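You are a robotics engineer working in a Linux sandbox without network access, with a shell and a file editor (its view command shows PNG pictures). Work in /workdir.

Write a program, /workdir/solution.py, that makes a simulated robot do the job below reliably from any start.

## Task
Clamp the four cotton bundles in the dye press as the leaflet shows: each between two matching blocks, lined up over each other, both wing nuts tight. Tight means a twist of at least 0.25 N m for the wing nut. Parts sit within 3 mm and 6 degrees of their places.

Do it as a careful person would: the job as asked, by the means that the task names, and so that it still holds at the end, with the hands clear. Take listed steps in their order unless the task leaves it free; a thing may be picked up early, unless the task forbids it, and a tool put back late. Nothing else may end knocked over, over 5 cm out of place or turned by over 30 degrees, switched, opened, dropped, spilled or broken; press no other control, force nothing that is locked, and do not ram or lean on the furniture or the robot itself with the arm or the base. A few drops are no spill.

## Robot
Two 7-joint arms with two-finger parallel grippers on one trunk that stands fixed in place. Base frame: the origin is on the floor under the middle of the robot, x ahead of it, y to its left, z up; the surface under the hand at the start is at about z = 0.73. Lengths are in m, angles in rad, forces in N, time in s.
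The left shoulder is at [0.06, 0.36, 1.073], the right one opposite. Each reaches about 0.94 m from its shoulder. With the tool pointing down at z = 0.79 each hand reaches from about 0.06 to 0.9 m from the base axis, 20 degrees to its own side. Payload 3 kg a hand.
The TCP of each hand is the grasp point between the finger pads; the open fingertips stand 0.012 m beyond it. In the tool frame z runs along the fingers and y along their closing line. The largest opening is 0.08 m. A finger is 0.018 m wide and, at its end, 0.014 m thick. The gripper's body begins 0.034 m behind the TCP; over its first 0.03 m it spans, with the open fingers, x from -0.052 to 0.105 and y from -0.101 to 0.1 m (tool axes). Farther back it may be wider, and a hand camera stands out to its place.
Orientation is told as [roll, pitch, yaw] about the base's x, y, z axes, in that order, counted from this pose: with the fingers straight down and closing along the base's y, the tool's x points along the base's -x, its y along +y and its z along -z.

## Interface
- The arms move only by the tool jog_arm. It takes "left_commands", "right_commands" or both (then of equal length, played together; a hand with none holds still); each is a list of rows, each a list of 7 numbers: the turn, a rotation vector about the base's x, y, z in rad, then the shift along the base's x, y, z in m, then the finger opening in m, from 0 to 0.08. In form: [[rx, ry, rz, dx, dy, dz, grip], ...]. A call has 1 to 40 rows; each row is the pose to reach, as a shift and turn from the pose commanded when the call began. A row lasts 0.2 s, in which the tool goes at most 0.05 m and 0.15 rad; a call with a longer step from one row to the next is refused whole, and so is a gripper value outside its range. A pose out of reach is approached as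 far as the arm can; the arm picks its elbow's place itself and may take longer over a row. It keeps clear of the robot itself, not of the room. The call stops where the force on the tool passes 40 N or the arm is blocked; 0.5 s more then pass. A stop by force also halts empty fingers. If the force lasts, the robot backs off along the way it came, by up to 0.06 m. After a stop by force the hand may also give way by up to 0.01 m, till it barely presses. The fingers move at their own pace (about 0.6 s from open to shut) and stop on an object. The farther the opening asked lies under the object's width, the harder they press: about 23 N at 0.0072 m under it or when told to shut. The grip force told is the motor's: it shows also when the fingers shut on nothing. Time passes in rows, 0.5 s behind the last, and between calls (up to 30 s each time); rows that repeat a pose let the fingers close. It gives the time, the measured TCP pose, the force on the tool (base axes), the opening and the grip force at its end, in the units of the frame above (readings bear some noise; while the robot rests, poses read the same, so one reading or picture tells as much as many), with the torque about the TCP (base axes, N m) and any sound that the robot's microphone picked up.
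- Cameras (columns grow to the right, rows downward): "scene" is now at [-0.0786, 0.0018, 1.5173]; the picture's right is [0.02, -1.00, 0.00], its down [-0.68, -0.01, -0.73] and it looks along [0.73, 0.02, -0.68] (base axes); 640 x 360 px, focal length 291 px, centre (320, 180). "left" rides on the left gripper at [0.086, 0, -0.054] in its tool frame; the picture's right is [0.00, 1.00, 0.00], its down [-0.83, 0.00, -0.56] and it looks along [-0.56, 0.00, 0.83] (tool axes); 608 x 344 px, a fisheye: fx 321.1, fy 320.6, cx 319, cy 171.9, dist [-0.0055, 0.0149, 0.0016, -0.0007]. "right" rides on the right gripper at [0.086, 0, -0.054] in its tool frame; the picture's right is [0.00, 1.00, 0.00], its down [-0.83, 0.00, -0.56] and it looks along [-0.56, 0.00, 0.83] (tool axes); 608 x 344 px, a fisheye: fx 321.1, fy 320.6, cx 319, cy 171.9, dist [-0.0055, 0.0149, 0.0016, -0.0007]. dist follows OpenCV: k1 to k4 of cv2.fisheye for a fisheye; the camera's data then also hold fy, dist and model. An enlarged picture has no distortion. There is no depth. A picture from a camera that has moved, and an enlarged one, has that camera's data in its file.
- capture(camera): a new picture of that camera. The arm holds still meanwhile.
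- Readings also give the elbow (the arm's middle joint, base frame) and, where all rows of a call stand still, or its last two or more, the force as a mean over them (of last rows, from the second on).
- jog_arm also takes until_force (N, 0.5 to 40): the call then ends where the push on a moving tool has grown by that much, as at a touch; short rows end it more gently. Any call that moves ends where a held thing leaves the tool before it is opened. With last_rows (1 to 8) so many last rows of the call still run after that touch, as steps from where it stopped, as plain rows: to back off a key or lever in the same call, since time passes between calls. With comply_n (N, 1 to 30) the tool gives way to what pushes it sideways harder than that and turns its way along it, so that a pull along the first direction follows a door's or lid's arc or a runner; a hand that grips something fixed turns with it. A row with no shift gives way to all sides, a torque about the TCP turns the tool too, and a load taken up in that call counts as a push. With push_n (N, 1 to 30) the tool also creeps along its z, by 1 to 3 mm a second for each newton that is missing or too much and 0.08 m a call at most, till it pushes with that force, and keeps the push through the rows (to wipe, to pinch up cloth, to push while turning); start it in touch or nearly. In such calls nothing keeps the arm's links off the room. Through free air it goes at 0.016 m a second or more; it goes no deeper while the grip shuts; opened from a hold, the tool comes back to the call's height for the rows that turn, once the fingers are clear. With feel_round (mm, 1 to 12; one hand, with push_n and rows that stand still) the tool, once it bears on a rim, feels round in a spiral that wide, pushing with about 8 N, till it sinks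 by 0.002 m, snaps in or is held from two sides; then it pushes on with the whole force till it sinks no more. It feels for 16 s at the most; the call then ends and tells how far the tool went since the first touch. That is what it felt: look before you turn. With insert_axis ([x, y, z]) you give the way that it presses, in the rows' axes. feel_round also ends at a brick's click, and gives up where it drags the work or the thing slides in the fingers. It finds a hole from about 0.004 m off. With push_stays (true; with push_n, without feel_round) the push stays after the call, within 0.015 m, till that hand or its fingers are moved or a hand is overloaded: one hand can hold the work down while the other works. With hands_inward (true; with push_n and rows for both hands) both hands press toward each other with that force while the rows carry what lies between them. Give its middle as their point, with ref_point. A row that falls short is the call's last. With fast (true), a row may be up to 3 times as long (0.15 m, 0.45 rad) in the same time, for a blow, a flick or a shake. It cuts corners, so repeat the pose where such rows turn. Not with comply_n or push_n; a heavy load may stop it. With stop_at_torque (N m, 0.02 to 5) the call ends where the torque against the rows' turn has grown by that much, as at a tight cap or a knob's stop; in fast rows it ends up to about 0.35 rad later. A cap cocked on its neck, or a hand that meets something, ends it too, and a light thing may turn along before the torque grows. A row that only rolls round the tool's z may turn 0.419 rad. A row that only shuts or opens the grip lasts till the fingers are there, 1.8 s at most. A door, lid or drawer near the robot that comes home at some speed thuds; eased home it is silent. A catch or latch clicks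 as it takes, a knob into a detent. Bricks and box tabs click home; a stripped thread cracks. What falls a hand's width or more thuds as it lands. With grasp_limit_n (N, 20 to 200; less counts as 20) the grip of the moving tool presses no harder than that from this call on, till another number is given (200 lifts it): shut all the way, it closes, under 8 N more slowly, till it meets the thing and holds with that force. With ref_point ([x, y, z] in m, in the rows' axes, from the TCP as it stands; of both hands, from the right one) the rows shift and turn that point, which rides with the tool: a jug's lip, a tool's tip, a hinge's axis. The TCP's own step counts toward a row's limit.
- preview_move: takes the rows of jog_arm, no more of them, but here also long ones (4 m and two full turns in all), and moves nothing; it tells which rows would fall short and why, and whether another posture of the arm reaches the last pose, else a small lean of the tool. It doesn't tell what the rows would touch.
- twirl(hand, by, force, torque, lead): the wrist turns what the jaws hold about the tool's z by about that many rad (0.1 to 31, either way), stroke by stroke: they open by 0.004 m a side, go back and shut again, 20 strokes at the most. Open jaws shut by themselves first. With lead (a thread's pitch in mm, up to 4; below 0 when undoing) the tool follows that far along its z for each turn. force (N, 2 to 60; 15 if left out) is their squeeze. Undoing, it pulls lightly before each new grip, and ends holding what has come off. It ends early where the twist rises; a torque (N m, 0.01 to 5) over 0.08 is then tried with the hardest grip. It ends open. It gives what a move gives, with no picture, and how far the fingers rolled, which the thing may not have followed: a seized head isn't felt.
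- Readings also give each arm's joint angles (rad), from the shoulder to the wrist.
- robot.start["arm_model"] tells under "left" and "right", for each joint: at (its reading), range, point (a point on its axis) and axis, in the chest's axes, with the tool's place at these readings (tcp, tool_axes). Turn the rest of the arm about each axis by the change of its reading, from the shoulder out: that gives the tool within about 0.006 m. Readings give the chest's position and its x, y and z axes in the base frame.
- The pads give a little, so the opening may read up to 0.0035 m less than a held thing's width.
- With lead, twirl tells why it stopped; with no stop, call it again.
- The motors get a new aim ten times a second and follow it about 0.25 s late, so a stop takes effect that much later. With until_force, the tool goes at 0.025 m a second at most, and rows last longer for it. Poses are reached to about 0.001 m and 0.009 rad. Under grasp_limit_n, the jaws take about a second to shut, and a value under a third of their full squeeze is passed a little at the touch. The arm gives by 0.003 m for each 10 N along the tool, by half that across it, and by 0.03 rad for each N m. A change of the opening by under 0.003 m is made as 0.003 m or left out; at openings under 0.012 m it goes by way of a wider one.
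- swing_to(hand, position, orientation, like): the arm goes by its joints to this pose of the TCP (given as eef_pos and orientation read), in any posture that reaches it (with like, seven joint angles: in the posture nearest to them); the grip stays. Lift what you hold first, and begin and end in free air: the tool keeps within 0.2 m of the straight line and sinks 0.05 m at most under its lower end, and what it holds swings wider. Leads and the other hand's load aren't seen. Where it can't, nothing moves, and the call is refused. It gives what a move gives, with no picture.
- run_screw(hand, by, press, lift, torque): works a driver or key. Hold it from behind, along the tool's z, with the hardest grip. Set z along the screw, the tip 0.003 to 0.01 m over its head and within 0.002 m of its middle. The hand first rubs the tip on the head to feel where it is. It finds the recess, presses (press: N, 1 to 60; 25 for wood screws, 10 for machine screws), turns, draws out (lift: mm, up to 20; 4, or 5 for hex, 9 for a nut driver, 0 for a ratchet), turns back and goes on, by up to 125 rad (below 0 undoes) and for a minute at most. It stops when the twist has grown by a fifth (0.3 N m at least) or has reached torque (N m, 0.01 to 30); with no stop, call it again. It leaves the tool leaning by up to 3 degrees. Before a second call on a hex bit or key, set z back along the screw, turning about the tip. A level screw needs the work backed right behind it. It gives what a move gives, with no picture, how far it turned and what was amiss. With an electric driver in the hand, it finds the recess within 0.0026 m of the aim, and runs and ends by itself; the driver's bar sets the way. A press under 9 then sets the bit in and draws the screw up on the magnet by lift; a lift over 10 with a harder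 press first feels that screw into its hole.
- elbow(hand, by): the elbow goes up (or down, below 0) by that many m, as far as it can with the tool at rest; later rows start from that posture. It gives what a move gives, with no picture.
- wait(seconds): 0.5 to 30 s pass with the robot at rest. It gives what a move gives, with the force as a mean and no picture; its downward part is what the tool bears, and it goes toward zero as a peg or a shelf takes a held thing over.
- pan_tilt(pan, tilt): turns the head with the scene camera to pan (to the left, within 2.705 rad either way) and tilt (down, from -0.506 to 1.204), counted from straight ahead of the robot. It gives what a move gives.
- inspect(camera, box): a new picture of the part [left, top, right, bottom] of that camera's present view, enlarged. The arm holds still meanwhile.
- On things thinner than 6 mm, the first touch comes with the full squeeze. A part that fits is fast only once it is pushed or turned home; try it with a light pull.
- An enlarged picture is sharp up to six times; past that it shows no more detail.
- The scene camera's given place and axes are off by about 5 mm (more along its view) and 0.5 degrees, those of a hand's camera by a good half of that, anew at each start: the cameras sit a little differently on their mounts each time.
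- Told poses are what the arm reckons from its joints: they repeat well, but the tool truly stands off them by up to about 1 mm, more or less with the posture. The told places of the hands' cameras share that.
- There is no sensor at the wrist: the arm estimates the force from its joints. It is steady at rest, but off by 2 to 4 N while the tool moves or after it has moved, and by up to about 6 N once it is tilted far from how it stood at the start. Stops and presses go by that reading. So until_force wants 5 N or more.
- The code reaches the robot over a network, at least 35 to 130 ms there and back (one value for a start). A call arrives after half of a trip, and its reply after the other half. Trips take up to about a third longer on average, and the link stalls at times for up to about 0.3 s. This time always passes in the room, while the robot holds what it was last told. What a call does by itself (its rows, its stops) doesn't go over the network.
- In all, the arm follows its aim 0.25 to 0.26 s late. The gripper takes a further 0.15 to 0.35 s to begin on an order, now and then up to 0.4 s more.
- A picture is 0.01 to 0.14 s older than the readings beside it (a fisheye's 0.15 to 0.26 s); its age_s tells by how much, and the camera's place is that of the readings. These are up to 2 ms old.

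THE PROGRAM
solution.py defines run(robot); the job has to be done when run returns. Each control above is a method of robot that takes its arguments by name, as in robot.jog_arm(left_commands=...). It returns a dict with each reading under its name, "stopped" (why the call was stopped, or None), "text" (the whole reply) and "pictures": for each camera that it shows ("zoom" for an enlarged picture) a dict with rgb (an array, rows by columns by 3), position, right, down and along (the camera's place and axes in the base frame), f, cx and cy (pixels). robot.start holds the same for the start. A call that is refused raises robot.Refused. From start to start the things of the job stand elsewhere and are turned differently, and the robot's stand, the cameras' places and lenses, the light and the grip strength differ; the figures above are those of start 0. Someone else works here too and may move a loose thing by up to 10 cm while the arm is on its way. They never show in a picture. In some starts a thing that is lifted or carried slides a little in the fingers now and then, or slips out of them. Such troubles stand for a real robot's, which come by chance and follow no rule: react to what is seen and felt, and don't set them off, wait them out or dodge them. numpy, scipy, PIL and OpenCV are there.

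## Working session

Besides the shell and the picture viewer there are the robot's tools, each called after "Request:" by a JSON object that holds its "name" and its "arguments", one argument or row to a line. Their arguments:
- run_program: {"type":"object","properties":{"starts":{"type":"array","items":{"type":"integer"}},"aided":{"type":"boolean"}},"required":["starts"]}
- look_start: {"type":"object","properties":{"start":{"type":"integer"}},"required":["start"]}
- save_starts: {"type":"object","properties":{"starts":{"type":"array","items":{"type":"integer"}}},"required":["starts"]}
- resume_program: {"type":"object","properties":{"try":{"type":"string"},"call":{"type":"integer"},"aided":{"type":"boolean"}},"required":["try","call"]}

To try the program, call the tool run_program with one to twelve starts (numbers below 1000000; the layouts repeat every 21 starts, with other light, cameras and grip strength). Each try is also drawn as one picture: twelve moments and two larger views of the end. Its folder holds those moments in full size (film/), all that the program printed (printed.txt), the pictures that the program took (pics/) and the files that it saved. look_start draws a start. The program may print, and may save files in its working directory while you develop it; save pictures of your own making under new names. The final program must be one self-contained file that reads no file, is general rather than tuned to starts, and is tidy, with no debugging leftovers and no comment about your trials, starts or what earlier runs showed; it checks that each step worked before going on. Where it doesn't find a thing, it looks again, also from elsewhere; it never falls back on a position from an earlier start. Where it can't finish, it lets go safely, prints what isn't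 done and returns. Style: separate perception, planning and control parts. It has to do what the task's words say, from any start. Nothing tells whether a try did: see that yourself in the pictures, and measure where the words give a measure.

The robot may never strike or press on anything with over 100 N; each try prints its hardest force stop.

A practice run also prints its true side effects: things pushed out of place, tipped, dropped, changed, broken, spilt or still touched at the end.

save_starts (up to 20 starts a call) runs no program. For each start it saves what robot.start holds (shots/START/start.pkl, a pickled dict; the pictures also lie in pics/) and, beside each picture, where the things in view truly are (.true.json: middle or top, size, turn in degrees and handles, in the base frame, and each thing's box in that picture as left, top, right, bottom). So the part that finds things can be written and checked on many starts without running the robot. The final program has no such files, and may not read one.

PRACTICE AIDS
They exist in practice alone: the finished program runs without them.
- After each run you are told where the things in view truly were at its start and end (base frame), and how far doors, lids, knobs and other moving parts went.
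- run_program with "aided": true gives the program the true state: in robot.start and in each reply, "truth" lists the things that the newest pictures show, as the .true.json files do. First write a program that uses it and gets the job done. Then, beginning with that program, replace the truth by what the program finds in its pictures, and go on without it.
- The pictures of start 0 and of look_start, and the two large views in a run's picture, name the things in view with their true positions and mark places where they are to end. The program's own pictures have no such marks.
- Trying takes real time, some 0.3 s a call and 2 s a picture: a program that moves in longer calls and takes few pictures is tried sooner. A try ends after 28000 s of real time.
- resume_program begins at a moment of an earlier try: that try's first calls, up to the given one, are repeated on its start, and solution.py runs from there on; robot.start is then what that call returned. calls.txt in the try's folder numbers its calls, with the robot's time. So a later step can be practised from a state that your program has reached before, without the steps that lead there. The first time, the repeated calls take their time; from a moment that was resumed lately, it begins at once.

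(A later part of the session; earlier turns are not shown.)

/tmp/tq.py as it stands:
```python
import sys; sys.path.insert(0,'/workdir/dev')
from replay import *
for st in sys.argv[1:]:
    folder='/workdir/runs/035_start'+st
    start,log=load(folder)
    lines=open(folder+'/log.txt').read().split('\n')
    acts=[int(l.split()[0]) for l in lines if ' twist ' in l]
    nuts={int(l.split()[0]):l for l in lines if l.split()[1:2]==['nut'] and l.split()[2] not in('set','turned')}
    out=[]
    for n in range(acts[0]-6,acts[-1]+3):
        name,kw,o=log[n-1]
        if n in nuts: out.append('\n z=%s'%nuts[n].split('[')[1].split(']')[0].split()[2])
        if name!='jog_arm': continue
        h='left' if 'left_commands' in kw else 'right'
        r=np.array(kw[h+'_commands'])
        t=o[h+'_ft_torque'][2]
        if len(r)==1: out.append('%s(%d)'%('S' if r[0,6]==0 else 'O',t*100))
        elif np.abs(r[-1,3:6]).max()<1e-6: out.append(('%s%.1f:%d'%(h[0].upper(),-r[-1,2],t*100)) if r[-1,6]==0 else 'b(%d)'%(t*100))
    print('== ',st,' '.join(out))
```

```bash
cd /workdir && grep -n "def \|^class " src/20_perception.py src/30_planning.py src/40_control.py src/10_parts.py src/00_head.py
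```

```text
src/20_perception.py:5:def camera_pose(picture):
src/20_perception.py:10:def sample(image, pixels):
src/20_perception.py:15:class View:
src/20_perception.py:18:    def __init__(self, picture, frame, hiders=(), tool=None):
src/20_perception.py:27:    def shift(self, change):
src/20_perception.py:31:    def project(self, points):
src/20_perception.py:35:    def shows(self, points):
src/20_perception.py:39:    def along_rays(self, points, z):
src/20_perception.py:44:    def on_level(self, pixels, z):
src/20_perception.py:47:    def pixel_size(self, points):
src/20_perception.py:50:    def outline(self, shape, frame, hiders):
src/20_perception.py:63:    def edge_maps(self, shrink):
src/20_perception.py:75:    def nearest_edges(self, pixels, normals, reach, coarse):
src/20_perception.py:95:class Fit:
src/20_perception.py:102:    def support(self):
src/20_perception.py:106:    def evidence(self):
src/20_perception.py:110:def adjust(scene, spread, reaches, start=0.0):
src/20_perception.py:130:        def misses(values):
src/20_perception.py:148:def search(view, shape, guesses, span, hiders=(), axes=EYE[:2, :3]):
src/20_perception.py:180:def freedom(frame):
src/20_perception.py:185:def refine(view, shape, start, reach, spread=RESTING, hiders=()):
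src/20_perception.py:189:    def scene(change):
src/20_perception.py:195:def locate(view, shape, guesses, span, spread=RESTING, hiders=(), axes=EYE[:2, :3], tries=2):
src/20_perception.py:206:def tints(rgb):
src/20_perception.py:212:def find_mat(view):
src/20_perception.py:227:def resting_poses(kind, spot, bench):
src/20_perception.py:245:def attitudes(kind, axis=0.0):
src/20_perception.py:257:class Blob:
src/20_perception.py:264:class Clutter:
src/20_perception.py:270:    def __init__(self, view, mat):
src/20_perception.py:291:    def cells(self, points):
src/20_perception.py:295:    def silhouette(self, body):
src/20_perception.py:302:    def bears_out(self, part):
src/20_perception.py:307:    def erase(self, body, margin=0.004):
src/20_perception.py:311:    def blobs(self):
src/20_perception.py:329:def likely_kinds(blob):
src/20_perception.py:336:def is_found(kind, fit):
src/20_perception.py:340:def fit_blob(view, blob, kind, bench):
src/20_perception.py:354:def find_stray(view, kind, bench):
src/20_perception.py:368:def find_again(view, part, hiders=(), span=0.012, spreads=None, yaws=(0,)):
src/20_perception.py:381:def follow_load(view, load):
src/20_perception.py:397:def follow_press(view, bench, landmark=(BASE.shape, EYE), hiders=()):
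src/20_perception.py:408:def find_press(view, bench):
src/20_perception.py:422:def find_nut(view, seat, hiders=()):
src/20_perception.py:430:def check_tops(view, bench, slack, others=()):
src/20_perception.py:449:def bar_lift(view, bench, nut_step):
src/20_perception.py:455:    def rise(part):
src/20_perception.py:466:def shows_all_bundles(view, bench):
src/20_perception.py:468:    def coolness(step):
src/20_perception.py:479:class Sight(NamedTuple):
src/20_perception.py:487:    def place(self):
src/20_perception.py:492:class Eyes:
src/20_perception.py:495:    def __init__(self, link):
src/20_perception.py:502:    def box_around(self, camera, points):
src/20_perception.py:515:    def view(self, camera, picture):
src/20_perception.py:522:    def look(self, camera, points):
src/20_perception.py:528:    def look_at(self, camera, *bodies, margin=0.01):
src/20_perception.py:532:    def look_at_load(self, arm, *bodies):
src/20_perception.py:535:    def sight(self, camera, shape, guess):
src/20_perception.py:539:    def sight_pads(self, hand):
src/20_perception.py:546:    def sight_mat(self):
src/20_perception.py:558:    def survey(self, camera, bench):
src/20_perception.py:582:    def calibrate(self, sights):
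src/20_perception.py:591:        def scene(numbers):
src/20_perception.py:600:        def mismatch(numbers):
src/30_planning.py:18:def shoulder(hand):
src/30_planning.py:22:def bearing(hand, point):
src/30_planning.py:27:def tool_pose(position, yaw, lean=(0, 0, 0)):
src/30_planning.py:32:def middle_yaw(hand, point):
src/30_planning.py:37:def yaw_and_lean(hand, tool):
src/30_planning.py:44:def arm_joints(hand, tool):
src/30_planning.py:57:def posture(hand, tool):
src/30_planning.py:64:def strain(hand, tool):
src/30_planning.py:72:def reaches(hand, point):
src/30_planning.py:76:def outstretched(hand, point, yaw):
src/30_planning.py:82:def parking(hand):
src/30_planning.py:86:def lookout(hand, point, turn, height=0.32, slant=0.45):
src/30_planning.py:95:def nearer_hand(point):
src/30_planning.py:99:def hand_gap(tool, opening, surroundings):
src/30_planning.py:111:def clears_forearm(hand, tool, surroundings, place=EYE):
src/30_planning.py:121:def between(hand, poses, step, turn_step):
src/30_planning.py:134:def route(hand, start, end, opening, load, surroundings):
src/30_planning.py:136:    def is_clear(tool):
src/30_planning.py:149:def clearing_height(part, press):
src/30_planning.py:157:def viewing_height(kind):
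src/30_planning.py:162:def entry_height(step):
src/30_planning.py:167:def landmark_of(step):
src/30_planning.py:179:class Hold:
src/30_planning.py:187:    def tool(self):
src/30_planning.py:191:    def opening(self):
src/30_planning.py:195:def holds(part, surroundings, hands, grips):
src/30_planning.py:211:def firm_grips(part):
src/30_planning.py:215:def useful_grips(part):
src/30_planning.py:223:class Transfer:
src/30_planning.py:230:    def cost(self):
src/30_planning.py:235:def best_transfer(parts, goals, bench, firm=True):
src/30_planning.py:249:def goal_poses(step, press):
src/30_planning.py:254:def free_spots(part, bench, taken):
src/30_planning.py:273:def best_move(part, bench, suits, attitude, release, keep_clear=()):
src/30_planning.py:280:    def is_free(rest):
src/30_planning.py:295:def settled(frame, mat):
src/30_planning.py:302:def best_relay(part, goals, bench):
src/30_planning.py:308:def best_righting(part, bench):
src/30_planning.py:314:def stays_handy(part, bench):
src/30_planning.py:321:def best_stowing(part, bench, keep_clear=(), press=None):
src/30_planning.py:328:def in_the_way(outlines, parts, margin):
src/30_planning.py:338:class Drag:
src/30_planning.py:347:def hook_pose(hand, hole, side):
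src/30_planning.py:356:def trailing(frame, end, way, trail):
src/30_planning.py:365:def drag_of(part, end, way, bench):
src/30_planning.py:382:def best_drag(part, bench):
src/30_planning.py:386:    def is_handy(frame):
src/30_planning.py:403:class Stride:
src/30_planning.py:410:    def poses(self, press):
src/30_planning.py:411:        def pulled(frame, length):
src/30_planning.py:419:    def tool_path(self, press):
src/30_planning.py:433:class Walk:
src/30_planning.py:441:def walk_of(strides, bench):
src/30_planning.py:456:def stride_pairs(press, goal):
src/30_planning.py:467:def awkwardness(press, bench):
src/30_planning.py:480:def crowding(press, bench):
src/30_planning.py:486:def best_walk(bench):
src/30_planning.py:504:def best_approach(bench):
src/30_planning.py:506:    def remoteness(walk):
src/30_planning.py:517:def stowings(parts, bench, keep_clear=(), press=None):
src/30_planning.py:527:def draggings(parts, bench):
src/30_planning.py:533:def options(bench):
src/30_planning.py:557:def next_action(bench):
src/30_planning.py:563:def plan_stroke(hand, nut, angle=np.pi):
src/30_planning.py:571:def overturn(lift):
src/40_control.py:8:class Link:
src/40_control.py:11:    def __init__(self, robot):
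src/40_control.py:16:    def call(self, name, **arguments):
src/40_control.py:25:    def come_to_rest(self):
src/40_control.py:30:    def tool(self, hand):
src/40_control.py:34:    def width(self, hand):
src/40_control.py:38:class Arm:
src/40_control.py:41:    def __init__(self, link, hand):
src/40_control.py:49:    def aim(self):
src/40_control.py:53:    def aim(self, frame):
src/40_control.py:57:    def tool(self):
src/40_control.py:61:    def width(self):
src/40_control.py:65:    def force(self):
src/40_control.py:69:    def torque(self):
src/40_control.py:73:    def twist(self):
src/40_control.py:77:    def is_holding(self):
src/40_control.py:81:    def elbow_is_aside(self):
src/40_control.py:84:    def jog(self, rows, **options):
src/40_control.py:88:    def follow(self, poses, **options):
src/40_control.py:108:    def move(self, *targets, step=0.045, turn_step=0.14, **options):
src/40_control.py:114:    def park(self):
src/40_control.py:128:    def steady(self):
src/40_control.py:133:    def feel(self, target, force=7.0, creep=0.004):
src/40_control.py:143:    def turn(self, angle, centre=None, push=0.0):
src/40_control.py:161:    def grip(self, opening):
src/40_control.py:165:    def seize(self, width, name):
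src/40_control.py:171:    def release(self, opening, rise):
src/10_parts.py:31:class Grip:
src/10_parts.py:38:class Kind:
src/10_parts.py:49:    def radius(self):
src/10_parts.py:52:    def turns(self):
src/10_parts.py:56:def top_grips(width, tips_at, yaws=(0,), aside=0.0, back=0.0):
src/10_parts.py:61:def leaning(grips, lean=0.38):
src/10_parts.py:68:def side_grips(width, spot, axis_height, yaws=(np.pi / 2, -np.pi / 2)):
src/10_parts.py:74:def on_edge(foot, lean, height):
src/10_parts.py:79:def is_on_side(frame):
src/10_parts.py:83:def unrolled(frame):
src/10_parts.py:88:def block_kind(name, outline, folds):
src/10_parts.py:96:def board_kind(name, height, pockets):
src/10_parts.py:104:def rod_shape(low, step, corners):
src/10_parts.py:110:def base_kind():
src/10_parts.py:120:def washer_kind():
src/10_parts.py:128:def nut_kind():
src/10_parts.py:143:def bundle_kind():
src/10_parts.py:168:class Part:
src/10_parts.py:173:    def body(self):
src/10_parts.py:177:    def middle(self):
src/10_parts.py:181:    def bottom(self):
src/10_parts.py:185:    def top(self):
src/10_parts.py:189:    def footprint(self):
src/10_parts.py:192:    def gap(self, outline):
src/10_parts.py:197:class Load(Part):
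src/10_parts.py:202:    def tool_for(self, goal, height):
src/10_parts.py:207:def leaflet():
src/10_parts.py:226:def past_mat(mat, points):
src/10_parts.py:232:def press_shape(steps):
src/10_parts.py:237:class Bench:
src/10_parts.py:246:    def to_do(self):
src/10_parts.py:250:    def missing(self):
src/10_parts.py:257:    def tops(self):
src/10_parts.py:259:        def covers(upper, lower):
src/10_parts.py:266:    def base(self):
src/10_parts.py:270:    def press_body(self):
src/10_parts.py:273:    def placed(self, step):
src/10_parts.py:276:    def add(self, part):
src/10_parts.py:282:    def shuns(self, tool):
src/10_parts.py:286:    def without(self, *parts):
src/10_parts.py:290:    def bodies(self):
src/10_parts.py:293:    def surroundings(self):
src/10_parts.py:297:def finger_boxes(opening):
src/10_parts.py:315:def hand_shape(opening):
src/10_parts.py:323:def pad_shape(opening):
src/00_head.py:21:class Trouble(Exception):
src/00_head.py:34:def pose(position=(0, 0, 0), yaw=0.0, turn=None):
src/00_head.py:42:def apply(frame, points):
src/00_head.py:46:def moved(frame, change):
src/00_head.py:53:def swivelled(frame, angles):
src/00_head.py:57:def swung(frame, centre, angle):
src/00_head.py:62:def raised(frame, height):
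src/00_head.py:66:def at_height(frame, z):
src/00_head.py:70:def turn_of(frame):
src/00_head.py:74:def yaw_of(frame):
src/00_head.py:78:def tilt_of(frame):
src/00_head.py:82:def levelled(frame):
src/00_head.py:86:def wrap(angle, period=2 * np.pi):
src/00_head.py:90:def unit(vectors):
src/00_head.py:94:def heading(angle):
src/00_head.py:98:def rectangle(length, width):
src/00_head.py:102:def polygon(radius, corners):
src/00_head.py:106:def cut_triangle(to_side, to_corner):
src/00_head.py:113:def outward(outline):
src/00_head.py:118:def grown(outline, margin):
src/00_head.py:123:def with_z(points, z):
src/00_head.py:128:def grid(*axes):
src/00_head.py:132:def box_gap(points, half_sizes):
src/00_head.py:138:def hull(points):
src/00_head.py:142:def outline_gaps(points, outline):
src/00_head.py:149:class Shape:
src/00_head.py:152:    def __init__(self, step, fuzz=0.0002, is_round=False):
src/00_head.py:159:    def edge(self, start, end, faces, sharp=True, frame=EYE):
src/00_head.py:169:    def prism(self, outline, low, high, frame=EYE, edges=True, ends=True, rounding=0.0):
src/00_head.py:184:    def box(self, x, y, z):
src/00_head.py:189:    def rim(self, outline, z, face=UP):
src/00_head.py:195:    def join(self, other, frame):
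src/00_head.py:204:    def gap(self, points):
src/00_head.py:210:    def hides(self, points, eye, margin):
src/00_head.py:222:    def visible(self, eye):
src/00_head.py:229:def joined(bodies):
```

```bash
cd /workdir && cat src/40_control.py && sed -n 560,576p src/30_planning.py && sed -n 95,205p src/20_perception.py && sed -n 366,478p src/20_perception.py
```

```text
# ======================================================================================
# Control
# ======================================================================================

STIFFNESS = 1700  # of the arm along the tool, N/m


class Link:
    """The robot and its latest readings."""

    def __init__(self, robot):
        self.robot = robot
        self.readings, self.moved = dict(robot.start), False
        self.offsets = {hand: np.zeros(3) for hand in HANDS}  # from the told to the true tool position

    def call(self, name, **arguments):
        try:
            reply = getattr(self.robot, name)(**arguments)
        except self.robot.Refused as refusal:
            raise Trouble(f"{name} was refused: {refusal}") from refusal
        self.readings.update(reply)
        self.moved = name == "jog_arm"
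        return reply

    def come_to_rest(self):
        """Pictures are older than the readings beside them, so the arm has to have stood for a while."""
        if self.moved:
            self.call("wait", seconds=0.6)

    def tool(self, hand):
        turn = Rotation.from_euler("xyz", self.readings[hand + "_orientation"]).as_rotvec()
        return pose(self.readings[hand + "_eef_pos"] + self.offsets[hand], turn=turn) @ DOWN

    def width(self, hand):
        return self.readings[hand + "_grip_width"]


class Arm:
    """One arm. Rows count from the commanded pose, so that pose is kept here as the aim."""

    def __init__(self, link, hand):
        self.link, self.hand = link, hand
        self.aim = link.tool(hand)
        self.opening = min(MAX_OPENING, link.width(hand))
        self.load = None  # the part in the fingers, with its pose in the tool's frame
        self.idle_torques = deque([0.0], maxlen=9)  # the readings are offset, and scatter from move to move

    @property
    def aim(self):
        return pose(self.link.offsets[self.hand]) @ self._commanded

    @aim.setter
    def aim(self, frame):
        self._commanded = pose(-self.link.offsets[self.hand]) @ frame

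    @property
    def tool(self):
        return self.link.tool(self.hand)

    @property
    def width(self):
        return self.link.width(self.hand)

    @property
    def force(self):
        return np.array(self.link.readings[self.hand + "_contact_force"])

    @property
    def torque(self):
        return self.link.readings[self.hand + "_ft_torque"][2]

    @property
    def twist(self):
        return self.torque - np.median(self.idle_torques)

    @property
    def is_holding(self):
        return self.opening == 0 and self.width > 0.003

    @property
    def elbow_is_aside(self):
        return abs(self.link.readings[self.hand + "_joint angles"][2]) > 0.6

    def jog(self, rows, **options):
        rows = [[float(value) for value in (*row, self.opening)] for row in rows]
        return self.link.call("jog_arm", **{self.hand + "_commands": rows}, **options)["stopped"]

    def follow(self, poses, **options):
        """Go through the poses; gives why the arm stopped short, or None."""
        while poses:
            rows, start = [], self.aim
            for frame in poses[:40]:
                turn = turn_of(frame @ inv(start))
                if norm(turn) > 2.95:
                    break
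                rows.append(np.r_[turn, frame[:3, 3] - start[:3, 3]])
            stopped = self.jog(rows, **options)
            self.aim, poses = poses[len(rows) - 1], poses[len(rows):]
            miss = inv(self.aim) @ self.tool
            if stopped or norm(miss[:3, 3]) > 0.008 or norm(turn_of(miss)) > 0.06:
                self.aim = self.tool
                if stopped and "row's line" in stopped and norm(rows[-1][:3]) < 0.01:
                    line = unit(rows[-1][3:])
                    self.aim = pose(line * (line @ (self.tool[:3, 3] - start[:3, 3]))) @ start
                return stopped or "the arm fell short of its aim"
        return None

    def move(self, *targets, step=0.045, turn_step=0.14, **options):
        """Go through free air and come to rest."""
        stopped = self.follow(between(self.hand, [self.aim, *targets], step, turn_step) + [targets[-1]], **options)
        if stopped:
            raise Trouble(stopped)

    def park(self):
        """Go out of the way, and there raise the elbow, which drifts aside as the arm works."""
        goal = parking(self.hand)
        if norm(self.aim - goal) < 0.03:
            return
        try:
            self.move(at_height(self.aim, max(self.aim[2, 3], OVER_RODS)), goal)
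        except Trouble:  # a joint may be at its end; from high enough the arm can swing there
            self.move(at_height(self.aim, OVER_RODS + 0.06))
        self.link.call("swing_to", hand=self.hand, position=(goal[:3, 3] - self.link.offsets[self.hand]).tolist(),
                       orientation=[0.0, 0.0, float(yaw_of(goal @ DOWN))], like=list(PARKED_JOINTS))
        self.aim = goal
        self.steady()

    def steady(self):
        """In free air: bring the reckoned aim to the measured pose, or toward it if noise may be the cause."""
        miss = np.r_[(self.tool - self.aim)[:3, 3], turn_of(self.tool @ inv(self.aim))]
        self.aim = moved(self.aim, miss * (1 if norm(miss[:3]) > 0.001 else 0.25))

    def feel(self, target, force=7.0, creep=0.004):
        """Go straight to the target, the last bit slowly; gives whether it touched on the way."""
        way = target[:3, 3] - self.aim[:3, 3]
        poses = between(self.hand, [self.aim, pose(-min(creep, norm(way)) * unit(way)) @ target], 0.005, 0.05)
        poses += [pose(-left * unit(way)) @ target for left in np.arange(0, min(creep, norm(way)), 0.001)[::-1]]
        stopped = self.follow(poses, until_force=force)
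        if stopped and "force" not in stopped:
            raise Trouble(stopped)
        return bool(stopped)

    def turn(self, angle, centre=None, push=0.0):
        """Turn about the upright line through the centre, or fast about the tool's own, pushing down meanwhile."""
        if abs(angle) > 3.15:
            angle /= 2
            self.turn(angle, centre, push)
        count = 1 + int(abs(angle) / (0.4 if centre is None and not push else 0.14))
        start, centre = self.aim, self.aim[:3, 3] if centre is None else centre
        rows = [np.r_[0, 0, share, (swung(start, centre, share) - start)[:3, 3]]
                for share in np.r_[np.linspace(0, angle, count + 1)[1:], angle, angle]]
        stopped = self.jog(rows, **({"push_n": push} if push else {}))
        self.aim = self.tool if stopped else swung(start, centre, angle)
        if stopped:
            raise Trouble(stopped)
        if push:
            rest = at_height(self.aim, self.tool[2, 3])
            self.aim = raised(rest, -push / STIFFNESS)
            self.move(rest)

    def grip(self, opening):
        self.opening = float(np.clip(opening, 0, MAX_OPENING))
        self.jog([np.zeros(6)])

    def seize(self, width, name):
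        self.grip(0)
        log("width", self.width - width)
        if not max(0.003, width - 0.006) < self.width < width + 0.002:
            raise Trouble(f"the {name} isn't between the fingers")

    def release(self, opening, rise):
        self.grip(opening)
        self.load = None
        self.move(raised(self.aim, rise), step=0.02)



# ---- Turning the nuts

def plan_stroke(hand, nut, angle=np.pi):
    """The tool pose on a nut's hub, and how much of the clockwise angle the wrist can turn from there."""
    hub = nut[:3, 3] + UP * (FINGER_TIP + 0.0035)
    middle, wanted = middle_yaw(hand, hub), np.clip(angle / 2, -1, 1)
    roll = wanted + wrap(yaw_of(nut) - HUB_FLAT - middle - wanted, np.pi)
    return tool_pose(hub, middle + roll), np.clip(angle, roll - 2.6, roll + 2.3)


def overturn(lift):
    """How far a nut has been turned past its seat if it tips the bar's far end up that much."""
    leverage = (ROD_X + POCKET_X + ROUND.radius) / (ROD_X - POCKET_X - ROUND.radius)
    return 2 * np.pi * lift / leverage / THREAD_PITCH


class Fit:
    """A body's pose, how many of its edge samples could show and how many lie on edges."""
    pose: np.ndarray
    shown: int
    met: int

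    @property
    def support(self):
        return self.met / max(self.shown, 25)

    @property
    def evidence(self):
        return self.met - 0.55 * self.shown


def adjust(scene, spread, reaches, start=0.0):
    """Find the numbers for which the edges of a scene lie best on the edges in its pictures.

    scene(numbers) lists (view, shape, pose, hiders); spread tells how far from 0 each number may
    be expected. Edges are sought within each of the reaches in turn. Gives the numbers and the fits.
    """
    spread = np.maximum(spread, 1e-7)
    numbers = np.zeros(len(spread)) + start
    for reach in reaches:
        matches = []
        for view, shape, frame, hiders in scene(numbers):
            shown, pixels, normals = view.outline(shape, frame, hiders)
            points, ways, size = shape.points[shown], np.zeros(0), 1.0
            if len(shown):
                size = view.pixel_size(apply(frame, points))
                ways = view.nearest_edges(pixels, normals, reach / size, max(1, int(shape.fuzz / size)))
            found = ~np.isnan(ways)
            targets = pixels[found] + ways[found, None] * normals[found]
            matches.append((points[found], targets, normals[found] / max(0.6, shape.fuzz / size), len(shown)))

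        def misses(values):
            return [((view.project(apply(frame, points)) - targets) * normals).sum(1)
                    for (view, _, frame, _), (points, targets, normals, _) in zip(scene(values), matches)]

        miss = np.concatenate(misses(numbers))
        slopes = np.stack([np.concatenate(misses(numbers + 1e-6 * axis)) - miss
                           for axis in np.eye(len(numbers))], 1) / 1e-6
        shares = np.concatenate([np.full(len(m[0]), min(1, 80 / max(m[3], 1))) for m in matches])
        change = np.zeros(len(numbers))
        for slack in np.geomspace(max(1.0, reach / 0.0004), 1, 6):
            weights = shares / (1 + ((miss + slopes @ change) / slack) ** 2)
            change = -np.linalg.solve(slopes.T @ (weights[:, None] * slopes) + np.diag(spread ** -2.0),
                                      slopes.T @ (weights * miss) + numbers / spread ** 2)
        numbers = numbers + change
    return numbers, [Fit(sight[2], match[3], int((np.abs(miss) < 2).sum()))
                     for sight, match, miss in zip(scene(numbers), matches, misses(numbers))]


def search(view, shape, guesses, span, hiders=(), axes=EYE[:2, :3]):
    """Slide each guessed pose over the span along two axes; gives them best first."""
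    size = view.pixel_size(guesses[0][:3, 3])
    shrink = max(1, round(np.clip(0.0015, span / 13, span / 8) / size))
    maps = view.edge_maps(shrink)
    count = min(14, int(np.ceil(span / size / shrink)))
    shifts = grid(*[np.linspace(-span, span, 2 * count + 1)] * 2) @ axes
    ranked = []
    for guess in guesses:
        shown, _, normals = view.outline(shape, guess, hiders)
        if len(shown) < 12:
            continue
        some = slice(None, None, 1 + len(shown) // 220)
        directions = np.round(np.arctan2(normals[some, 1], normals[some, 0]) * 8 / np.pi).astype(int) % 8
        pixels = view.project(apply(guess, shape.points[shown[some]]) + shifts[:, None])
        cells = np.clip((pixels + 0.5) / shrink, 0, np.array(maps.shape[:0:-1]) - 1).astype(int)
        scores = maps[directions, cells[..., 1], cells[..., 0]].mean(1)
        ranked.append((scores.max(), pose(shifts[scores.argmax()]) @ guess))
    return [frame for _, frame in sorted(ranked, key=lambda entry: -entry[0])]


# How far a pose may be off its guess: along x, y and z, then about them.
RESTING = (0.005, 0.005, 0, 0, 0, 0.2)
STEADY = (0.0005, 0.0005, 0.0003, 0, 0, 0.001)
LYING = (0.005, 0.005, 0, 0.1, 0.1, 0.2)
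ASKEW = (0.005, 0.005, 0.0001, 0.01, 0.01, 0.2)
UNSURE = (0.005, 0.005, 0.003, 0.1, 0.1, 0.2)
ON_THREAD = (0.0002, 0.0002, 0.005, 0.02, 0.02, 0.2)
UPRIGHT = (0, 0, 0.005, 0, 0, 0)
UNCALIBRATED = (0.01, 0.01, 0.005, 0.01, 0.01, 0.05)


def freedom(frame):
    """The spread of the pose of a part that rests like that."""
    return RESTING if tilt_of(frame) < 0.01 else LYING if is_on_side(frame) else UNSURE


def refine(view, shape, start, reach, spread=RESTING, hiders=()):
    """The fit of a body whose edges are all within reach of where the start pose puts them."""
    spin = np.r_[0, 0, 0, start[:3, 2]] * shape.is_round

    def scene(change):
        return [(view, shape, moved(start, change - spin * (spin @ change)), hiders)]

    return adjust(scene, spread, (reach, 0.0015, 0.001, 0.0006))[1][0]


def locate(view, shape, guesses, span, spread=RESTING, hiders=(), axes=EYE[:2, :3], tries=2):
    """The best fit of a body near one of the guessed poses."""
    fits = []
    for start in search(view, shape, guesses, span, hiders, axes)[:tries]:
        fits.append(refine(view, shape, start, np.clip(span / 5, 0.0015, max(0.0024, span / 8)), spread, hiders))
        if fits[-1].support < 0.85:
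            fits += [refine(view, shape, nearer, 0.001, spread, hiders)
                     for nearer in search(view, shape, [start], span / 4, hiders, axes)]
    return max(fits, key=lambda fit: fit.support, default=Fit(guesses[0], 100, 0))




def find_again(view, part, hiders=(), span=0.012, spreads=None, yaws=(0,)):
    """The pose of a part that should be about where it was."""
    guesses = swivelled(part.pose, yaws)
    if part.kind is NUT:
        guesses = [unrolled(guess) @ pose(yaw=roll) for guess in guesses for roll in NUT_ROLLS]
    for spread in spreads or (freedom(part.pose), UNSURE):
        fit = locate(view, part.kind.shape, guesses, span, spread, hiders, tries=3)
        log("seen", fit, part.pose)
        if is_found(part.kind, fit):
            return fit.pose
    raise Trouble(f"the {part.kind.name} isn't where it was expected")


def follow_load(view, load):
    """Bring a load's pose up to date; gives whether it has shifted in the fingers."""
    shape, before = load.kind.shape, view.tool @ load.seeming
    fit = locate(view, shape, [before], 0.006, UNSURE, axes=view.tool[:3, 1:3].T)
    log("held", fit, before)
    if not is_found(load.kind, fit):
        raise Trouble(f"the {load.kind.name} has slipped in the fingers")
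    shown, pixels, normals = view.outline(shape, before, ())
    points = apply(fit.pose, shape.points[shown])
    if np.std(((view.project(points) - pixels) * normals).sum(1)) * view.pixel_size(points) < 0.00045:
        return False
    load.pose, load.seeming = inv(view.tool) @ fit.pose @ inv(load.seeming) @ load.pose, inv(view.tool) @ fit.pose
    log("SLID")
    return True


def follow_press(view, bench, landmark=(BASE.shape, EYE), hiders=()):
    """The pose of the press, which shouldn't have moved, from a body that is given in its frame."""
    shape, place = landmark
    hiders = [*hiders, *(bench.placed(step).body for step in bench.stack if step.kind.shape is not shape)]
    fit = refine(view, shape, bench.press @ place, 0.002, STEADY, hiders)
    log("press", fit, bench.press @ place)
    if fit.support < 0.6:
        raise Trouble("the press isn't where it was")
    return fit.pose @ inv(place)


def find_press(view, bench):
    """The pose of the press with all that is in it, where it may have been moved."""
    shape, before = bench.press_body
    for tiles, turns in ((0, 3), (2, 12)):
        shifts = with_z(0.05 * grid(*[np.arange(-tiles, tiles + 1)] * 2), 0)
        guesses = [pose(shift) @ frame for frame in swivelled(at_height(before, MAT_Z), np.arange(-turns, turns + 1) * 0.04)
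                   for shift in shifts]
        fit = locate(view, shape, guesses, 0.025, tries=3)
        log("whole press", fit, before)
        if fit.support > 0.6:
            return fit.pose
    raise Trouble("the press can't be made out")


def find_nut(view, seat, hiders=()):
    """The pose of the nut on the rod over that seat; None if there is none."""
    guesses = swivelled(raised(seat, 0.005), np.arange(24) * np.pi / 24)
    fit = locate(view, NUT.shape, guesses, 0.008, ON_THREAD, hiders, np.array([UP, 0.2 * view.pose[:3, 0]]), tries=4)
    log("nut", fit, seat)
    return fit.pose if is_found(NUT, fit) else None


def check_tops(view, bench, slack, others=()):
    """Take the uppermost parts off the stack that the view shows to be gone or out of place."""
    for step in bench.tops:
        part, hiders = bench.placed(step), [bench.without(step).press_body, *others]
        if step.kind is NUT or len(view.outline(*part.body, hiders)[0]) < 0.25 * len(step.kind.shape.points):
            continue
        fit = refine(view, *part.body, 0.002, ASKEW, hiders)
        if fit.support < 0.8:
            farther = locate(view, step.kind.shape, swivelled(part.pose, np.arange(-3, 4) * 0.1), 0.012, ASKEW, hiders)
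            fit = farther if farther.support > fit.support + 0.1 else fit
        miss = inv(part.pose) @ fit.pose
        log("top", fit, part.pose)
        if is_found(step.kind, fit) and (norm(miss[:3, 3]) > 0.0022 + slack or norm(turn_of(miss)) > 0.07 + 20 * slack):
            bench.stack.remove(step)
            bench.loose.append(Part(step.kind, levelled(fit.pose) if tilt_of(fit.pose) < 0.04 else fit.pose))
        elif fit.support < 0.35:
            bench.stack.remove(step)


def bar_lift(view, bench, nut_step):
    """How high the clamp bar's end away from that nut seems over its place on the base."""
    toward_nut = bench.press @ pose(yaw=np.pi * (nut_step.pose[0, 3] < 0))
    rest = Shape(0).box((-0.06, 0.2), (-0.06, 0.06), (-0.01, 0.2)), toward_nut
    parts = [bench.base, *map(bench.placed, bench.stack)]

    def rise(part):
        hiders = [rest, *(other.body for other in parts if other is not part)]
        fit = locate(view, part.kind.shape, [part.pose], 0.005, UPRIGHT, hiders, np.array([UP, 0 * UP]))
        if fit.support < 0.4:
            raise Trouble(f"the end of the {part.kind.name} can't be made out")
        log("rise", fit, part.pose)
        return (fit.pose - part.pose)[2, 3]

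    return rise(next(part for part in parts if part.kind is BAR)) - rise(parts[0])


def shows_all_bundles(view, bench):
    """Whether the closed press shows cloth, which is less yellow than the board, at the side of each bundle."""
    def coolness(step):
        part = bench.placed(step)
        side = np.sign(apply(inv(part.pose), view.eye)[1]) * step.kind.outline[:, 1].max()
        points = grid(np.linspace(-0.02, 0.02, 9), [side], np.linspace(0.3, 0.7, 3) * step.kind.height)
        return np.median(tints(sample(view.rgb, view.project(apply(part.pose, points))[None])) @ (-1, 1, 0))

    wood = next(coolness(step) for step in STEPS if step.kind is BOARD)
    log("cloth", np.array([100 * (coolness(step) - wood) for step in STEPS if step.kind is BUNDLE]))
    return all(coolness(step) > wood + 0.1 for step in STEPS if step.kind is BUNDLE)
```

```bash
cd /workdir && cat dev/tq.py dev/t_watch.py && cat dev/rec.py && python3 dev/tq.py runs/039_start5 | head -120; ls runs | tail -12
```

```text
import sys
for folder in sys.argv[1:]:
    L=[l.split() for l in open(folder+'/log.txt')]
    i0=min(i for i,l in enumerate(L) if l[1]=='twist')-3; out=''
    for l in L[i0:]:
        if l[1]=='nut' and l[2] not in('set','turned'): out+='\n %s z=%s'%(l[0],l[5][:-1])
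        elif l[1]=='twist': out+=' %d'%(float(l[3])*100) if float(l[2])<1 else ' H'
        elif l[1]=='past': out+=' PAST%s'%l[2]
        elif l[1]=='rise': out+=' r%s:%s'%(l[2],l[5][:-1])
        elif l[1]=='withstood': out+='(%d)'%(float(l[2])*100)
        elif l[1] in('TROUBLE','stop','cloth','TRUE'): out+='\n'+' '.join(l)[:120]
    print(folder,out)
MOST_SETBACKS=2
_last={}
_og=Rec.__getattr__
def _ga(s,name):
    f=_og(s,name)
    def g(**kw):
        r=f(**kw); th=r.get('truth') or []
        base=[t for t in th if t['name']=='press base']
        if base:
            P=inv(pose(base[0]['centre'],np.radians(base[0]['yaw'])))
            for t in th[1:]:
                c=apply(P,np.array(t['centre']))*1000
                if abs(c[0])>125 or abs(c[1])>45: continue
                k=t['name'][:3]+('+' if c[0]>10 else '-')+('hi' if c[2]>{'squ':20,'rou':20,'cot':0}.get(t['name'][:3],-35) else 'lo')
                if np.abs(c-_last.setdefault(k,c)).max()>1.6: log('TRUE',k,c,t['yaw'],t['tilt']); _last[k]=c
        return r
    return g
Rec.__getattr__=_ga


# ---- dev: recorder
import pickle, time, traceback, gzip
FROM=None; STOP=lambda job:False; job=None
class Halt(BaseException): pass
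class Rec:
    def __init__(s, robot):
        s.r=robot; s.start=robot.start; s.Refused=robot.Refused; s.n=0; s.f=open('rec.pkl','wb'); pickle.dump(dict(robot.start),s.f); s.truth=robot.start.get('truth')
    def __getattr__(s,name):
        def f(**kw):
            s.n+=1
            try: r=getattr(s.r,name)(**kw)
            except s.Refused as e:
                pickle.dump((name,kw,str(e)),s.f); raise
            o=dict(r)
            o['pictures']={c:{**p,'rgb':cv2.imencode('.png',p['rgb'],[cv2.IMWRITE_PNG_COMPRESSION,1])[1]} for c,p in r['pictures'].items()}
            pickle.dump((name,kw,o),s.f); s.f.flush()
            if r.get('truth'): s.truth=r['truth']
            x=[l for l in r.get('text','').split('\n') if 'sound' in l.lower() or 'heard' in l.lower()]
            if r.get('stopped') or x: log('stop',str(r.get('stopped'))[:160],*x)
            return r
        return f
def main(robot):
    global job
    job=restore(robot,FROM) if FROM else Fitter(robot)
    try: print('UNDONE',work(job)[:1],len(job.bench.stack))
    except Halt: print('halted at',len(job.bench.stack))
    else: job.clear_hands()
LOGF=None
def run(robot):
    global LOGF
    LOGF=open('log.txt','w')
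    try: main(Rec(robot))
    except Exception: print(traceback.format_exc()[-900:]); raise SystemExit(1)
    finally: print('cpu %d'%time.process_time())
def _f(v):
    if isinstance(v,(float,np.floating)): return '%.1f'%(v*1000) if abs(v)<0.05 else '%.2f'%v
    if isinstance(v,np.ndarray): return '['+' '.join('%.1f'%x for x in v.ravel())+']'
    P=lambda T:'(%.3f %.3f %.3f y%d t%d)'%(*T[:3,3],np.degrees(yaw_of(T)),np.degrees(tilt_of(T)))
    if isinstance(v,Transfer): return f"{'MOUNT %d'%STEPS.index(v.step) if v.step else 'MOVE'} {v.part.kind.name} {v.take.hand} g{v.part.kind.grips.index(v.take.grip)} {P(v.take.pose)}->{P(v.put.pose)}"
    if isinstance(v,Drag): return f'DRAG {v.part.kind.name} {v.hand} {P(v.path[0]@DOWN)}->{P(v.path[-1]@DOWN)}'
    if isinstance(v,Walk): return f'WALK {P(v.goal)} '+' '.join('%d:%.3f,%.2f,%.3f'%(s.end,s.first_pull,s.yaw,s.last_pull) for s in v.strides)
    return str(v)[:200]
def log(*a):
    if a[0]=='STATE':
        save(a[1])
        if STOP(a[1]): raise Halt()
        return
    if len(a)==3 and isinstance(a[1],Fit):
        f,e=a[1],a[2]; a=(a[0],'%.2f/%d'%(f.support,f.shown),(f.pose-e)[:3,3]*1000,np.degrees(turn_of(f.pose@inv(e))))
    print('%d'%(job.link.robot.n if job else 0),' '.join(_f(v) for v in a),file=LOGF,flush=True)
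def dump_state(job):
    b=job.bench; P=lambda ps:[(p.kind.name,p.pose) for p in ps]
    return dict(mat=b.mat,press=b.press,stack=[STEPS.index(s) for s in b.stack],loose=P(b.loose),offs=job.link.offsets,corr=job.eyes.corrections,mounts=job.eyes.mounts,
        lenses={c:{**l,'rgb':np.zeros(l['rgb'].shape,np.uint8)} for c,l in job.eyes.lenses.items()},
        arms={h:(a.aim,a.opening) for h,a in job.arms.items()})
KINDS=BLOCKS+(BOARD,BAR,BUNDLE,WASHER,NUT)
def save(job):
    pickle.dump(dump_state(job),gzip.open('state_%d.pkl'%job.link.robot.n,'wb'))
def restore(robot,path):
    d=pickle.load(gzip.open(path,'rb')); K={k.name:k for k in KINDS}; P=lambda ps:[Part(K[n],T) for n,T in ps]
    robot.start=dict(robot.start); robot.start['pictures']=d['lenses']
    job=Fitter(robot); job.bench=Bench(d['mat'],d['press'],[STEPS[i] for i in d['stack']],P(d['loose']))
    job.eyes.corrections,job.eyes.mounts,job.link.offsets=d['corr'],d['mounts'],d['offs']; job.eyes.are_calibrated=True
    for h,(aim,op) in d['arms'].items():
        a=job.arms[h]; a.aim,a.opening=aim,op
        if norm((a.aim-a.tool)[:3,3])>0.0015: a.aim=a.tool
    return job
runs/039_start5 
 13 z=6.2 H(-5) H(-12) H(10) H(7)
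 36 z=3.5 H(-8) H(2) H(-5)
 53 z=1.7 r0.62/76:1.4 r0.85/93:0.5 -3 -2 -9 10 -4 -8 8(-1) r0.62/76:1.4 r0.85/93:0.5 PAST0.08 -3 -6 4 -4 7 -5 7(-4) r0.67/76:1.6 r0.86/93:0.5 PAST0.29 5 -5 -21 -9 3 -8 -4(-4) r0.75/76:1.9 r0.86/93:0.5 PAST0.76 -2 10(3) r0.74/76:1.9 r0.86/93:0.5 PAST0.75 -10 -7(5) r0.74/76:1.9 r0.86/93:0.5 PAST0.75 -10 3(6) r0.72/76:1.9 r0.86/93:0.5 PAST0.75 3 -16(-4) r0.72/76:1.9 r0.86/93:0.5 PAST0.76 15 -8(4) r0.75/76:1.9 r0.86/93:0.5 PAST0.77 -5 4(3) r0.75/76:1.9 r0.86/93:0.5 PAST0.75 10 0(4) r0.75/76:1.9 r0.86/93:0.5 PAST0.75 19 9(5) r0.75/76:1.9 r0.86/93:0.5 PAST0.75 3 3(3) r0.76/76:1.9 r0.86/93:0.5 PAST0.76 1 2(1) r0.72/76:1.9 r0.86/93:0.5 PAST0.76 11 8(4) r0.78/76:2.0 r0.86/93:0.5 PAST0.77
181 TROUBLE the first wing nut doesn't come down on its washer
 194 z=1.9 r0.89/76:1.6 r0.85/93:0.2
200 TRUE thi-hi [-107.0 1.0 63.0] 27.00 0 -14 -1 -6 -2 3 -5 -2(-2) r0.76/76:1.7 r0.85/93:0.4 PAST-0.22 0 5 0 2 2 -12 1(-4) r0.74/76:1.7 r0.88/93:0.4 PAST-0.23 -3 -5 -1 0 0 -2 2(-8) r0.66/76:1.7 r0.88/93:0.4 PAST-0.22 -3 1 -1 -8 6 -10 -8(1) r0.64/76:1.6 r0.86/93:0.4 PAST-0.21 -9 -1 -7 -9 -1 4 -4(3) r0.50/76:1.7 r0.88/93:0.4 PAST-0.14 -2 -4 -4 -3 -15 -7 3(0) r0.76/76:2.1 r0.88/93:0.4 PAST0.40 -4 -2
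281 TRUE thi-hi [-108.0 1.0 66.0] 27.00 1 5
282 TRUE cla-hi [0.0 1.0 53.0] -90.00 1 -6 1 -3 7(-3) r0.70/79:4.6 r0.86/93:0.4 PAST3.71 -6 0 5 6 -7 0 2 -6
300 TRUE thi-hi [-108.0 1.0 63.0] 26.00 0 -4 -5 -11 0 -2(-1) r0.84/76:1.7 r0.88/93:0.4 PAST-0.17
 315 z=8.3
320 TRUE cla-hi [1.0 0.0 51.0] -91.00 0 H(0) H(-4) H(-3) H(-3)
 338 z=6.2 H(-2) H(-4) H(0) H(11)
 360 z=4.0 H(1) H(-4) H(-4) H(56)
380 TROUBLE the wing nut jams before it is down
 395 z=0.4 r0.76/75:1.2 r0.88/93:0.2 11 30 32 27 31 30 44(36) r0.73/75:0.9 r0.87/93:0.2 PAST-0.38 21 38 37 60(56) r0.71/75:0.7 r0.85/93:0.4 PAST-0.94
 428 z=1.1 23 57(67)
 442 z=-0.1 7 34 41 54(55)
 458 z=1.0 22 63(57)
 472 z=-0.3 31 41 56(64)
485 cloth [51.9 51.1 51.8 54.3]
035_start3
035_start4
035_start6
035_start7
035_start9
036_start3
036_start4
036_start5
036_start6
037_start5
038_start5
039_start5
```

```bash
cd /workdir && cat dev/replay.py dev/sheet.py && sed -n 1,94p src/20_perception.py && sed -n 492,536p src/20_perception.py
```

```text
"""offline replay of a recorded run: R=Replay('runs/009_start4'); S.main(R)"""
import sys, pickle, cv2, numpy as np
sys.path.insert(0,'/workdir'); sys.path.insert(0,'/workdir/dev')
import solution as S
from sheet import sheet
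class End(BaseException): pass
def load(folder):
    f=open(folder+'/rec.pkl','rb'); start=pickle.load(f); log=[]
    while True:
        try: log.append(pickle.load(f))
        except Exception: break
    return start,log
def decode(o):
    o=dict(o); o['pictures']={c:{**p,'rgb':cv2.imdecode(p['rgb'],1)} for c,p in o['pictures'].items()}; return o
class Replay:
    class Refused(Exception): pass
    def __init__(s,folder,stop=None,strict=False):
        s.start,s.log=load(folder); s.n=0; s.stop=stop; s.strict=strict; s.truth=s.start.get('truth')
    def __getattr__(s,name):
        def f(**kw):
            if s.n>=len(s.log) or s.n==s.stop: raise End('end of log')
            n,k,o=s.log[s.n]
            if n!=name or k.get('camera')!=kw.get('camera'): raise End(f'diverged at {s.n+1}: {name} vs {n}')
            if 'box' in k and np.abs(np.array(k['box'])-kw['box']).max()>12: print('box differs at',s.n+1,k['box'],kw['box'])
            s.n+=1
            if isinstance(o,str): raise s.Refused(o)
            if o.get('truth'): s.truth=o['truth']
            return decode(o)
        return f
def draw(view,bodies,hiders=(),scale=1,colour=(255,0,255),img=None,label=None):
    if img is None:
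        img=np.ascontiguousarray(np.clip(view.rgb,0,255).astype(np.uint8)[:,:,::-1])
        if scale!=1: img=cv2.resize(img,None,fx=scale,fy=scale,interpolation=cv2.INTER_CUBIC)
    for shape,T in bodies:
        _,px,_=view.outline(shape,T,hiders)
        for u in px: cv2.circle(img,tuple(np.round(((u+.5)*scale-.5)*16).astype(int).tolist()),12,colour,-1,cv2.LINE_AA,4)
    if label: cv2.putText(img,label,(4,16),0,0.55,(0,255,255),1,cv2.LINE_AA)
    return img
CALLS=[]
def spy():
    """record every locate() call: (view, shape, guesses, fit, hiders)"""
    orig,oref,depth=S.locate,S.refine,[0]
    def note(e):
        CALLS.append(e)
        if getattr(S,'job',None): MARKS.setdefault(S.job.link.robot.n,[]).append(e)
    def locate(view,shape,guesses,span,*a,**k):
        depth[0]+=1; fit=orig(view,shape,guesses,span,*a,**k); depth[0]-=1
        note((view,shape,guesses,fit,k.get('hiders',a[1] if len(a)>1 else ()))); return fit
    def refine(view,shape,start,reach,*a,**k):
        fit=oref(view,shape,start,reach,*a,**k)
        if not depth[0]: note((view,shape,[start],fit,k.get('hiders',a[1] if len(a)>1 else ())))
        return fit
    S.locate=locate; S.refine=refine
def lenient():
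    """replay with changed code: the aim follows the recorded tool pose"""
    of=S.Arm.follow
    def follow(s,poses,**k):
        r=of(s,poses,**k); s.aim=s.tool
        return None if r and 'fell short of its aim' in r else r
    S.Arm.follow=follow
def state(folder,n):
    R=Replay(folder); job=S.restore(R,f'{folder}/state_{n}.pkl'); S.job=job; R.n=n
    for _,_,o in R.log[:n]:
        if not isinstance(o,str): job.link.readings.update(o)
    return job
np.set_printoptions(precision=4,suppress=True,linewidth=200)
MARKS={}
def rerun(folder,stop=None,quiet=False):
    """replay a run with the present code; MARKS[n] lists the locate calls made after call n"""
    lenient(); spy(); S.save=lambda j:None; R=Replay(folder,stop)
    if quiet: S.log=lambda *a:None
    try: S.main(R)
    except BaseException as e: print('END',repr(e),R.n)
    return R
def show(ns,cols=3,scale=0.7):
    ims=[]
    for n in ns:
        im=None
        for (v,sh,g,f,h),c in zip(MARKS[n],((255,0,255),(0,255,255),(255,255,0),(0,0,255))): im=draw(v,[(sh,f.pose)],h,img=im,colour=c,label=str(n))
        ims.append(im)
    sheet(ims,cols,'/tmp/s.png',scale)
import sys, cv2, numpy as np
def sheet(ims, cols, out, scale=1.0):
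    ims=[cv2.imread(i) if isinstance(i,str) else i for i in ims]
    h=max(i.shape[0] for i in ims); w=max(i.shape[1] for i in ims)
    rows=(len(ims)+cols-1)//cols
    S=np.zeros((rows*h,cols*w,3),np.uint8)
    for k,i in enumerate(ims):
        S[(k//cols)*h:(k//cols)*h+i.shape[0],(k%cols)*w:(k%cols)*w+i.shape[1]]=i
    if scale!=1: S=cv2.resize(S,None,fx=scale,fy=scale,interpolation=cv2.INTER_AREA if scale<1 else cv2.INTER_CUBIC)
    cv2.imwrite(out,S)
if __name__=='__main__':
    sheet(sys.argv[3:], int(sys.argv[2]), sys.argv[1])
# ======================================================================================
# Perception
# ======================================================================================

def camera_pose(picture):
    axes = np.stack([picture["right"], picture["down"], picture["along"]], 1)
    return pose(picture["position"], turn=Rotation.from_matrix(axes).as_rotvec())


def sample(image, pixels):
    return cv2.remap(image, pixels.astype(np.float32), None, cv2.INTER_LINEAR,
                     borderMode=cv2.BORDER_REPLICATE)


class View:
    """A picture without distortion, its camera's pose and the bodies that stand before the lens."""

    def __init__(self, picture, frame, hiders=(), tool=None):
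        self.rgb = cv2.GaussianBlur(picture["rgb"].astype(np.float32), (0, 0), 0.8)
        self.size = np.array(self.rgb.shape[1::-1])
        self.focal = picture["f"]
        self.centre = np.array([picture["cx"], picture["cy"]]) - 0.5
        self.pose, self.eye = frame, frame[:3, 3]
        self.hiders, self.tool = list(hiders), tool
        self._edge_maps, self._blurred = {}, {1: self.rgb}

    def shift(self, change):
        self.pose = change @ self.pose
        self.eye = self.pose[:3, 3]

    def project(self, points):
        local = (points - self.eye) @ self.pose[:3, :3]
        return self.centre + self.focal * local[..., :2] / np.maximum(local[..., 2:], 1e-3)

    def shows(self, points):
        pixels = self.project(points)
        return ((pixels > 3) & (pixels < self.size - 4)).all(-1)

    def along_rays(self, points, z):
        """Where the lines of sight through the points meet the level z."""
        rays = points - self.eye
        return self.eye + rays * (z - self.eye[2]) / np.minimum(rays[..., 2:], -1e-3)

    def on_level(self, pixels, z):
        return self.along_rays(apply(self.pose, with_z((pixels - self.centre) / self.focal, 1)), z)

    def pixel_size(self, points):
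        return max(np.median((points - self.eye) @ self.pose[:3, 2]), 0.02) / self.focal

    def outline(self, shape, frame, hiders):
        """The edge samples of a body that show here: their indices, pixels and normals."""
        shown = shape.visible(apply(inv(frame), self.eye))
        points = apply(frame, shape.points[shown])
        clear = self.shows(points)
        for other, place in self.hiders + list(hiders):
            back = inv(place)
            clear[clear] = ~other.hides(apply(back, points[clear]), apply(back, self.eye), 0.001)
        shown, points = shown[clear], points[clear]
        pixels = self.project(points)
        along = unit(self.project(points + 1e-4 * shape.tangents[shown] @ frame[:3, :3].T) - pixels)
        return shown, pixels, along[:, ::-1] * [-1, 1]

    def edge_maps(self, shrink):
        """How clearly the shrunk picture has an edge at each pixel, for eight directions."""
        if shrink not in self._edge_maps:
            small = cv2.resize(self.rgb, None, fx=1 / shrink, fy=1 / shrink, interpolation=cv2.INTER_AREA)
            across, down = (cv2.Sobel(small, -1, *order, scale=1 / 8) for order in ((1, 0), (0, 1)))
            light = cv2.blur(small.mean(2), (3, 3)) + 25
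            slopes = np.array([norm(c * across + s * down, axis=2) / light
                               for c, s in heading(np.arange(8) * np.pi / 8).astype(np.float32)])
            slopes = np.maximum(slopes - np.roll(slopes, 4, 0), 0)
            self._edge_maps[shrink] = np.array([cv2.GaussianBlur(s / (s + 0.08), (0, 0), 0.7) for s in slopes])
        return self._edge_maps[shrink]

    def nearest_edges(self, pixels, normals, reach, coarse):
        """For each pixel the way along its normal to the likeliest edge; nan where there is none."""
        if coarse not in self._blurred:
            self._blurred[coarse] = cv2.GaussianBlur(self.rgb, (0, 0), 0.8 * np.sqrt(coarse ** 2 - 1))
        image, normals, reach = self._blurred[coarse], normals * coarse, max(2.5, reach / coarse)
        ways = np.arange(-np.ceil(reach) - 1.5, np.ceil(reach) + 1.6, 0.5)
        lines = pixels[:, None] + ways[:, None] * normals[:, None]
        sideways = (normals[:, ::-1] * [1, -1])[:, None]
        colours = sum(sample(image, lines + k * sideways) for k in (-2, -1, 0, 1, 2)) / 5
        slope = norm(colours[:, 4:] - colours[:, :-4], axis=2) / 2
        before, here, after = slope[:, :-2], slope[:, 1:-1], slope[:, 2:]
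        contrast = here / (colours[:, 3:-3].mean(2) + 25)
        merit = (contrast / (contrast + 0.08) * np.exp(-1.4 * (ways[3:-3] / reach) ** 2)
                 * ((here > before) & (here >= after) & (contrast > 0.025)))
        best = np.arange(len(pixels)), merit.argmax(1)
        fine = 0.25 * (before - after)[best] / np.minimum((before - 2 * here + after)[best], -1e-9)
        return np.where(merit[best] > 0, coarse * (ways[3:-3][best[1]] + fine), np.nan)


@dataclass
class Eyes:
    """The three cameras, with what has been learnt about how they sit on their mounts."""

    def __init__(self, link):
        self.link = link
        self.lenses = dict(link.robot.start["pictures"])
        self.mounts = {hand: inv(link.tool(hand)) @ camera_pose(self.lenses[hand]) for hand in HANDS}
        self.corrections = {camera: EYE for camera in self.lenses}
        self.are_calibrated = False

    def box_around(self, camera, points):
        """The part of a camera's picture that holds the points."""
        lens = self.lenses[camera]
        frame = self.link.tool(camera) @ self.mounts[camera] if camera in HANDS else camera_pose(lens)
        local = apply(inv(frame @ self.corrections[camera]), points)
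        off_axis = np.arctan2(norm(local[:, :2], axis=1), local[:, 2])
        spread = off_axis if "dist" in lens else np.tan(np.minimum(off_axis, 1.4))
        pixels = lens["f"] * spread[:, None] * unit(local[:, :2]) + [lens["cx"], lens["cy"]]
        size = np.array(lens["rgb"].shape[1::-1])
        half = np.maximum(np.ptp(pixels, axis=0), size / 7) / 2
        middle = np.clip((pixels.min(0) + pixels.max(0)) / 2, 20 - half, size - 20 + half)
        return [int(v) for v in np.r_[np.maximum(middle - half, 0), np.minimum(middle + half + 1, size)]]

    def view(self, camera, picture):
        if camera not in HANDS:
            return View(picture, camera_pose(picture) @ self.corrections[camera])
        frame = pose(self.link.offsets[camera]) @ camera_pose(picture)
        tool = frame @ inv(self.mounts[camera])
        return View(picture, frame @ self.corrections[camera], [(hand_shape(self.link.width(camera)), tool)], tool)

    def look(self, camera, points):
        """An enlarged view of the points."""
        self.link.come_to_rest()
        reply = self.link.call("inspect", camera=camera, box=self.box_around(camera, np.array(points)))
        return self.view(camera, reply["pictures"]["zoom"])

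    def look_at(self, camera, *bodies, margin=0.01):
        corners = np.concatenate([apply(frame, np.concatenate(shape.corners)) for shape, frame in bodies])
        return self.look(camera, (corners[:, None] + with_z(rectangle(2, 2) * margin, 0)).reshape(-1, 3))

    def look_at_load(self, arm, *bodies):
        return self.look_at(arm.hand, (arm.load.kind.shape, arm.aim @ arm.load.pose), *bodies)

    def sight(self, camera, shape, guess):
        view = self.look_at(camera, (shape, guess))
```

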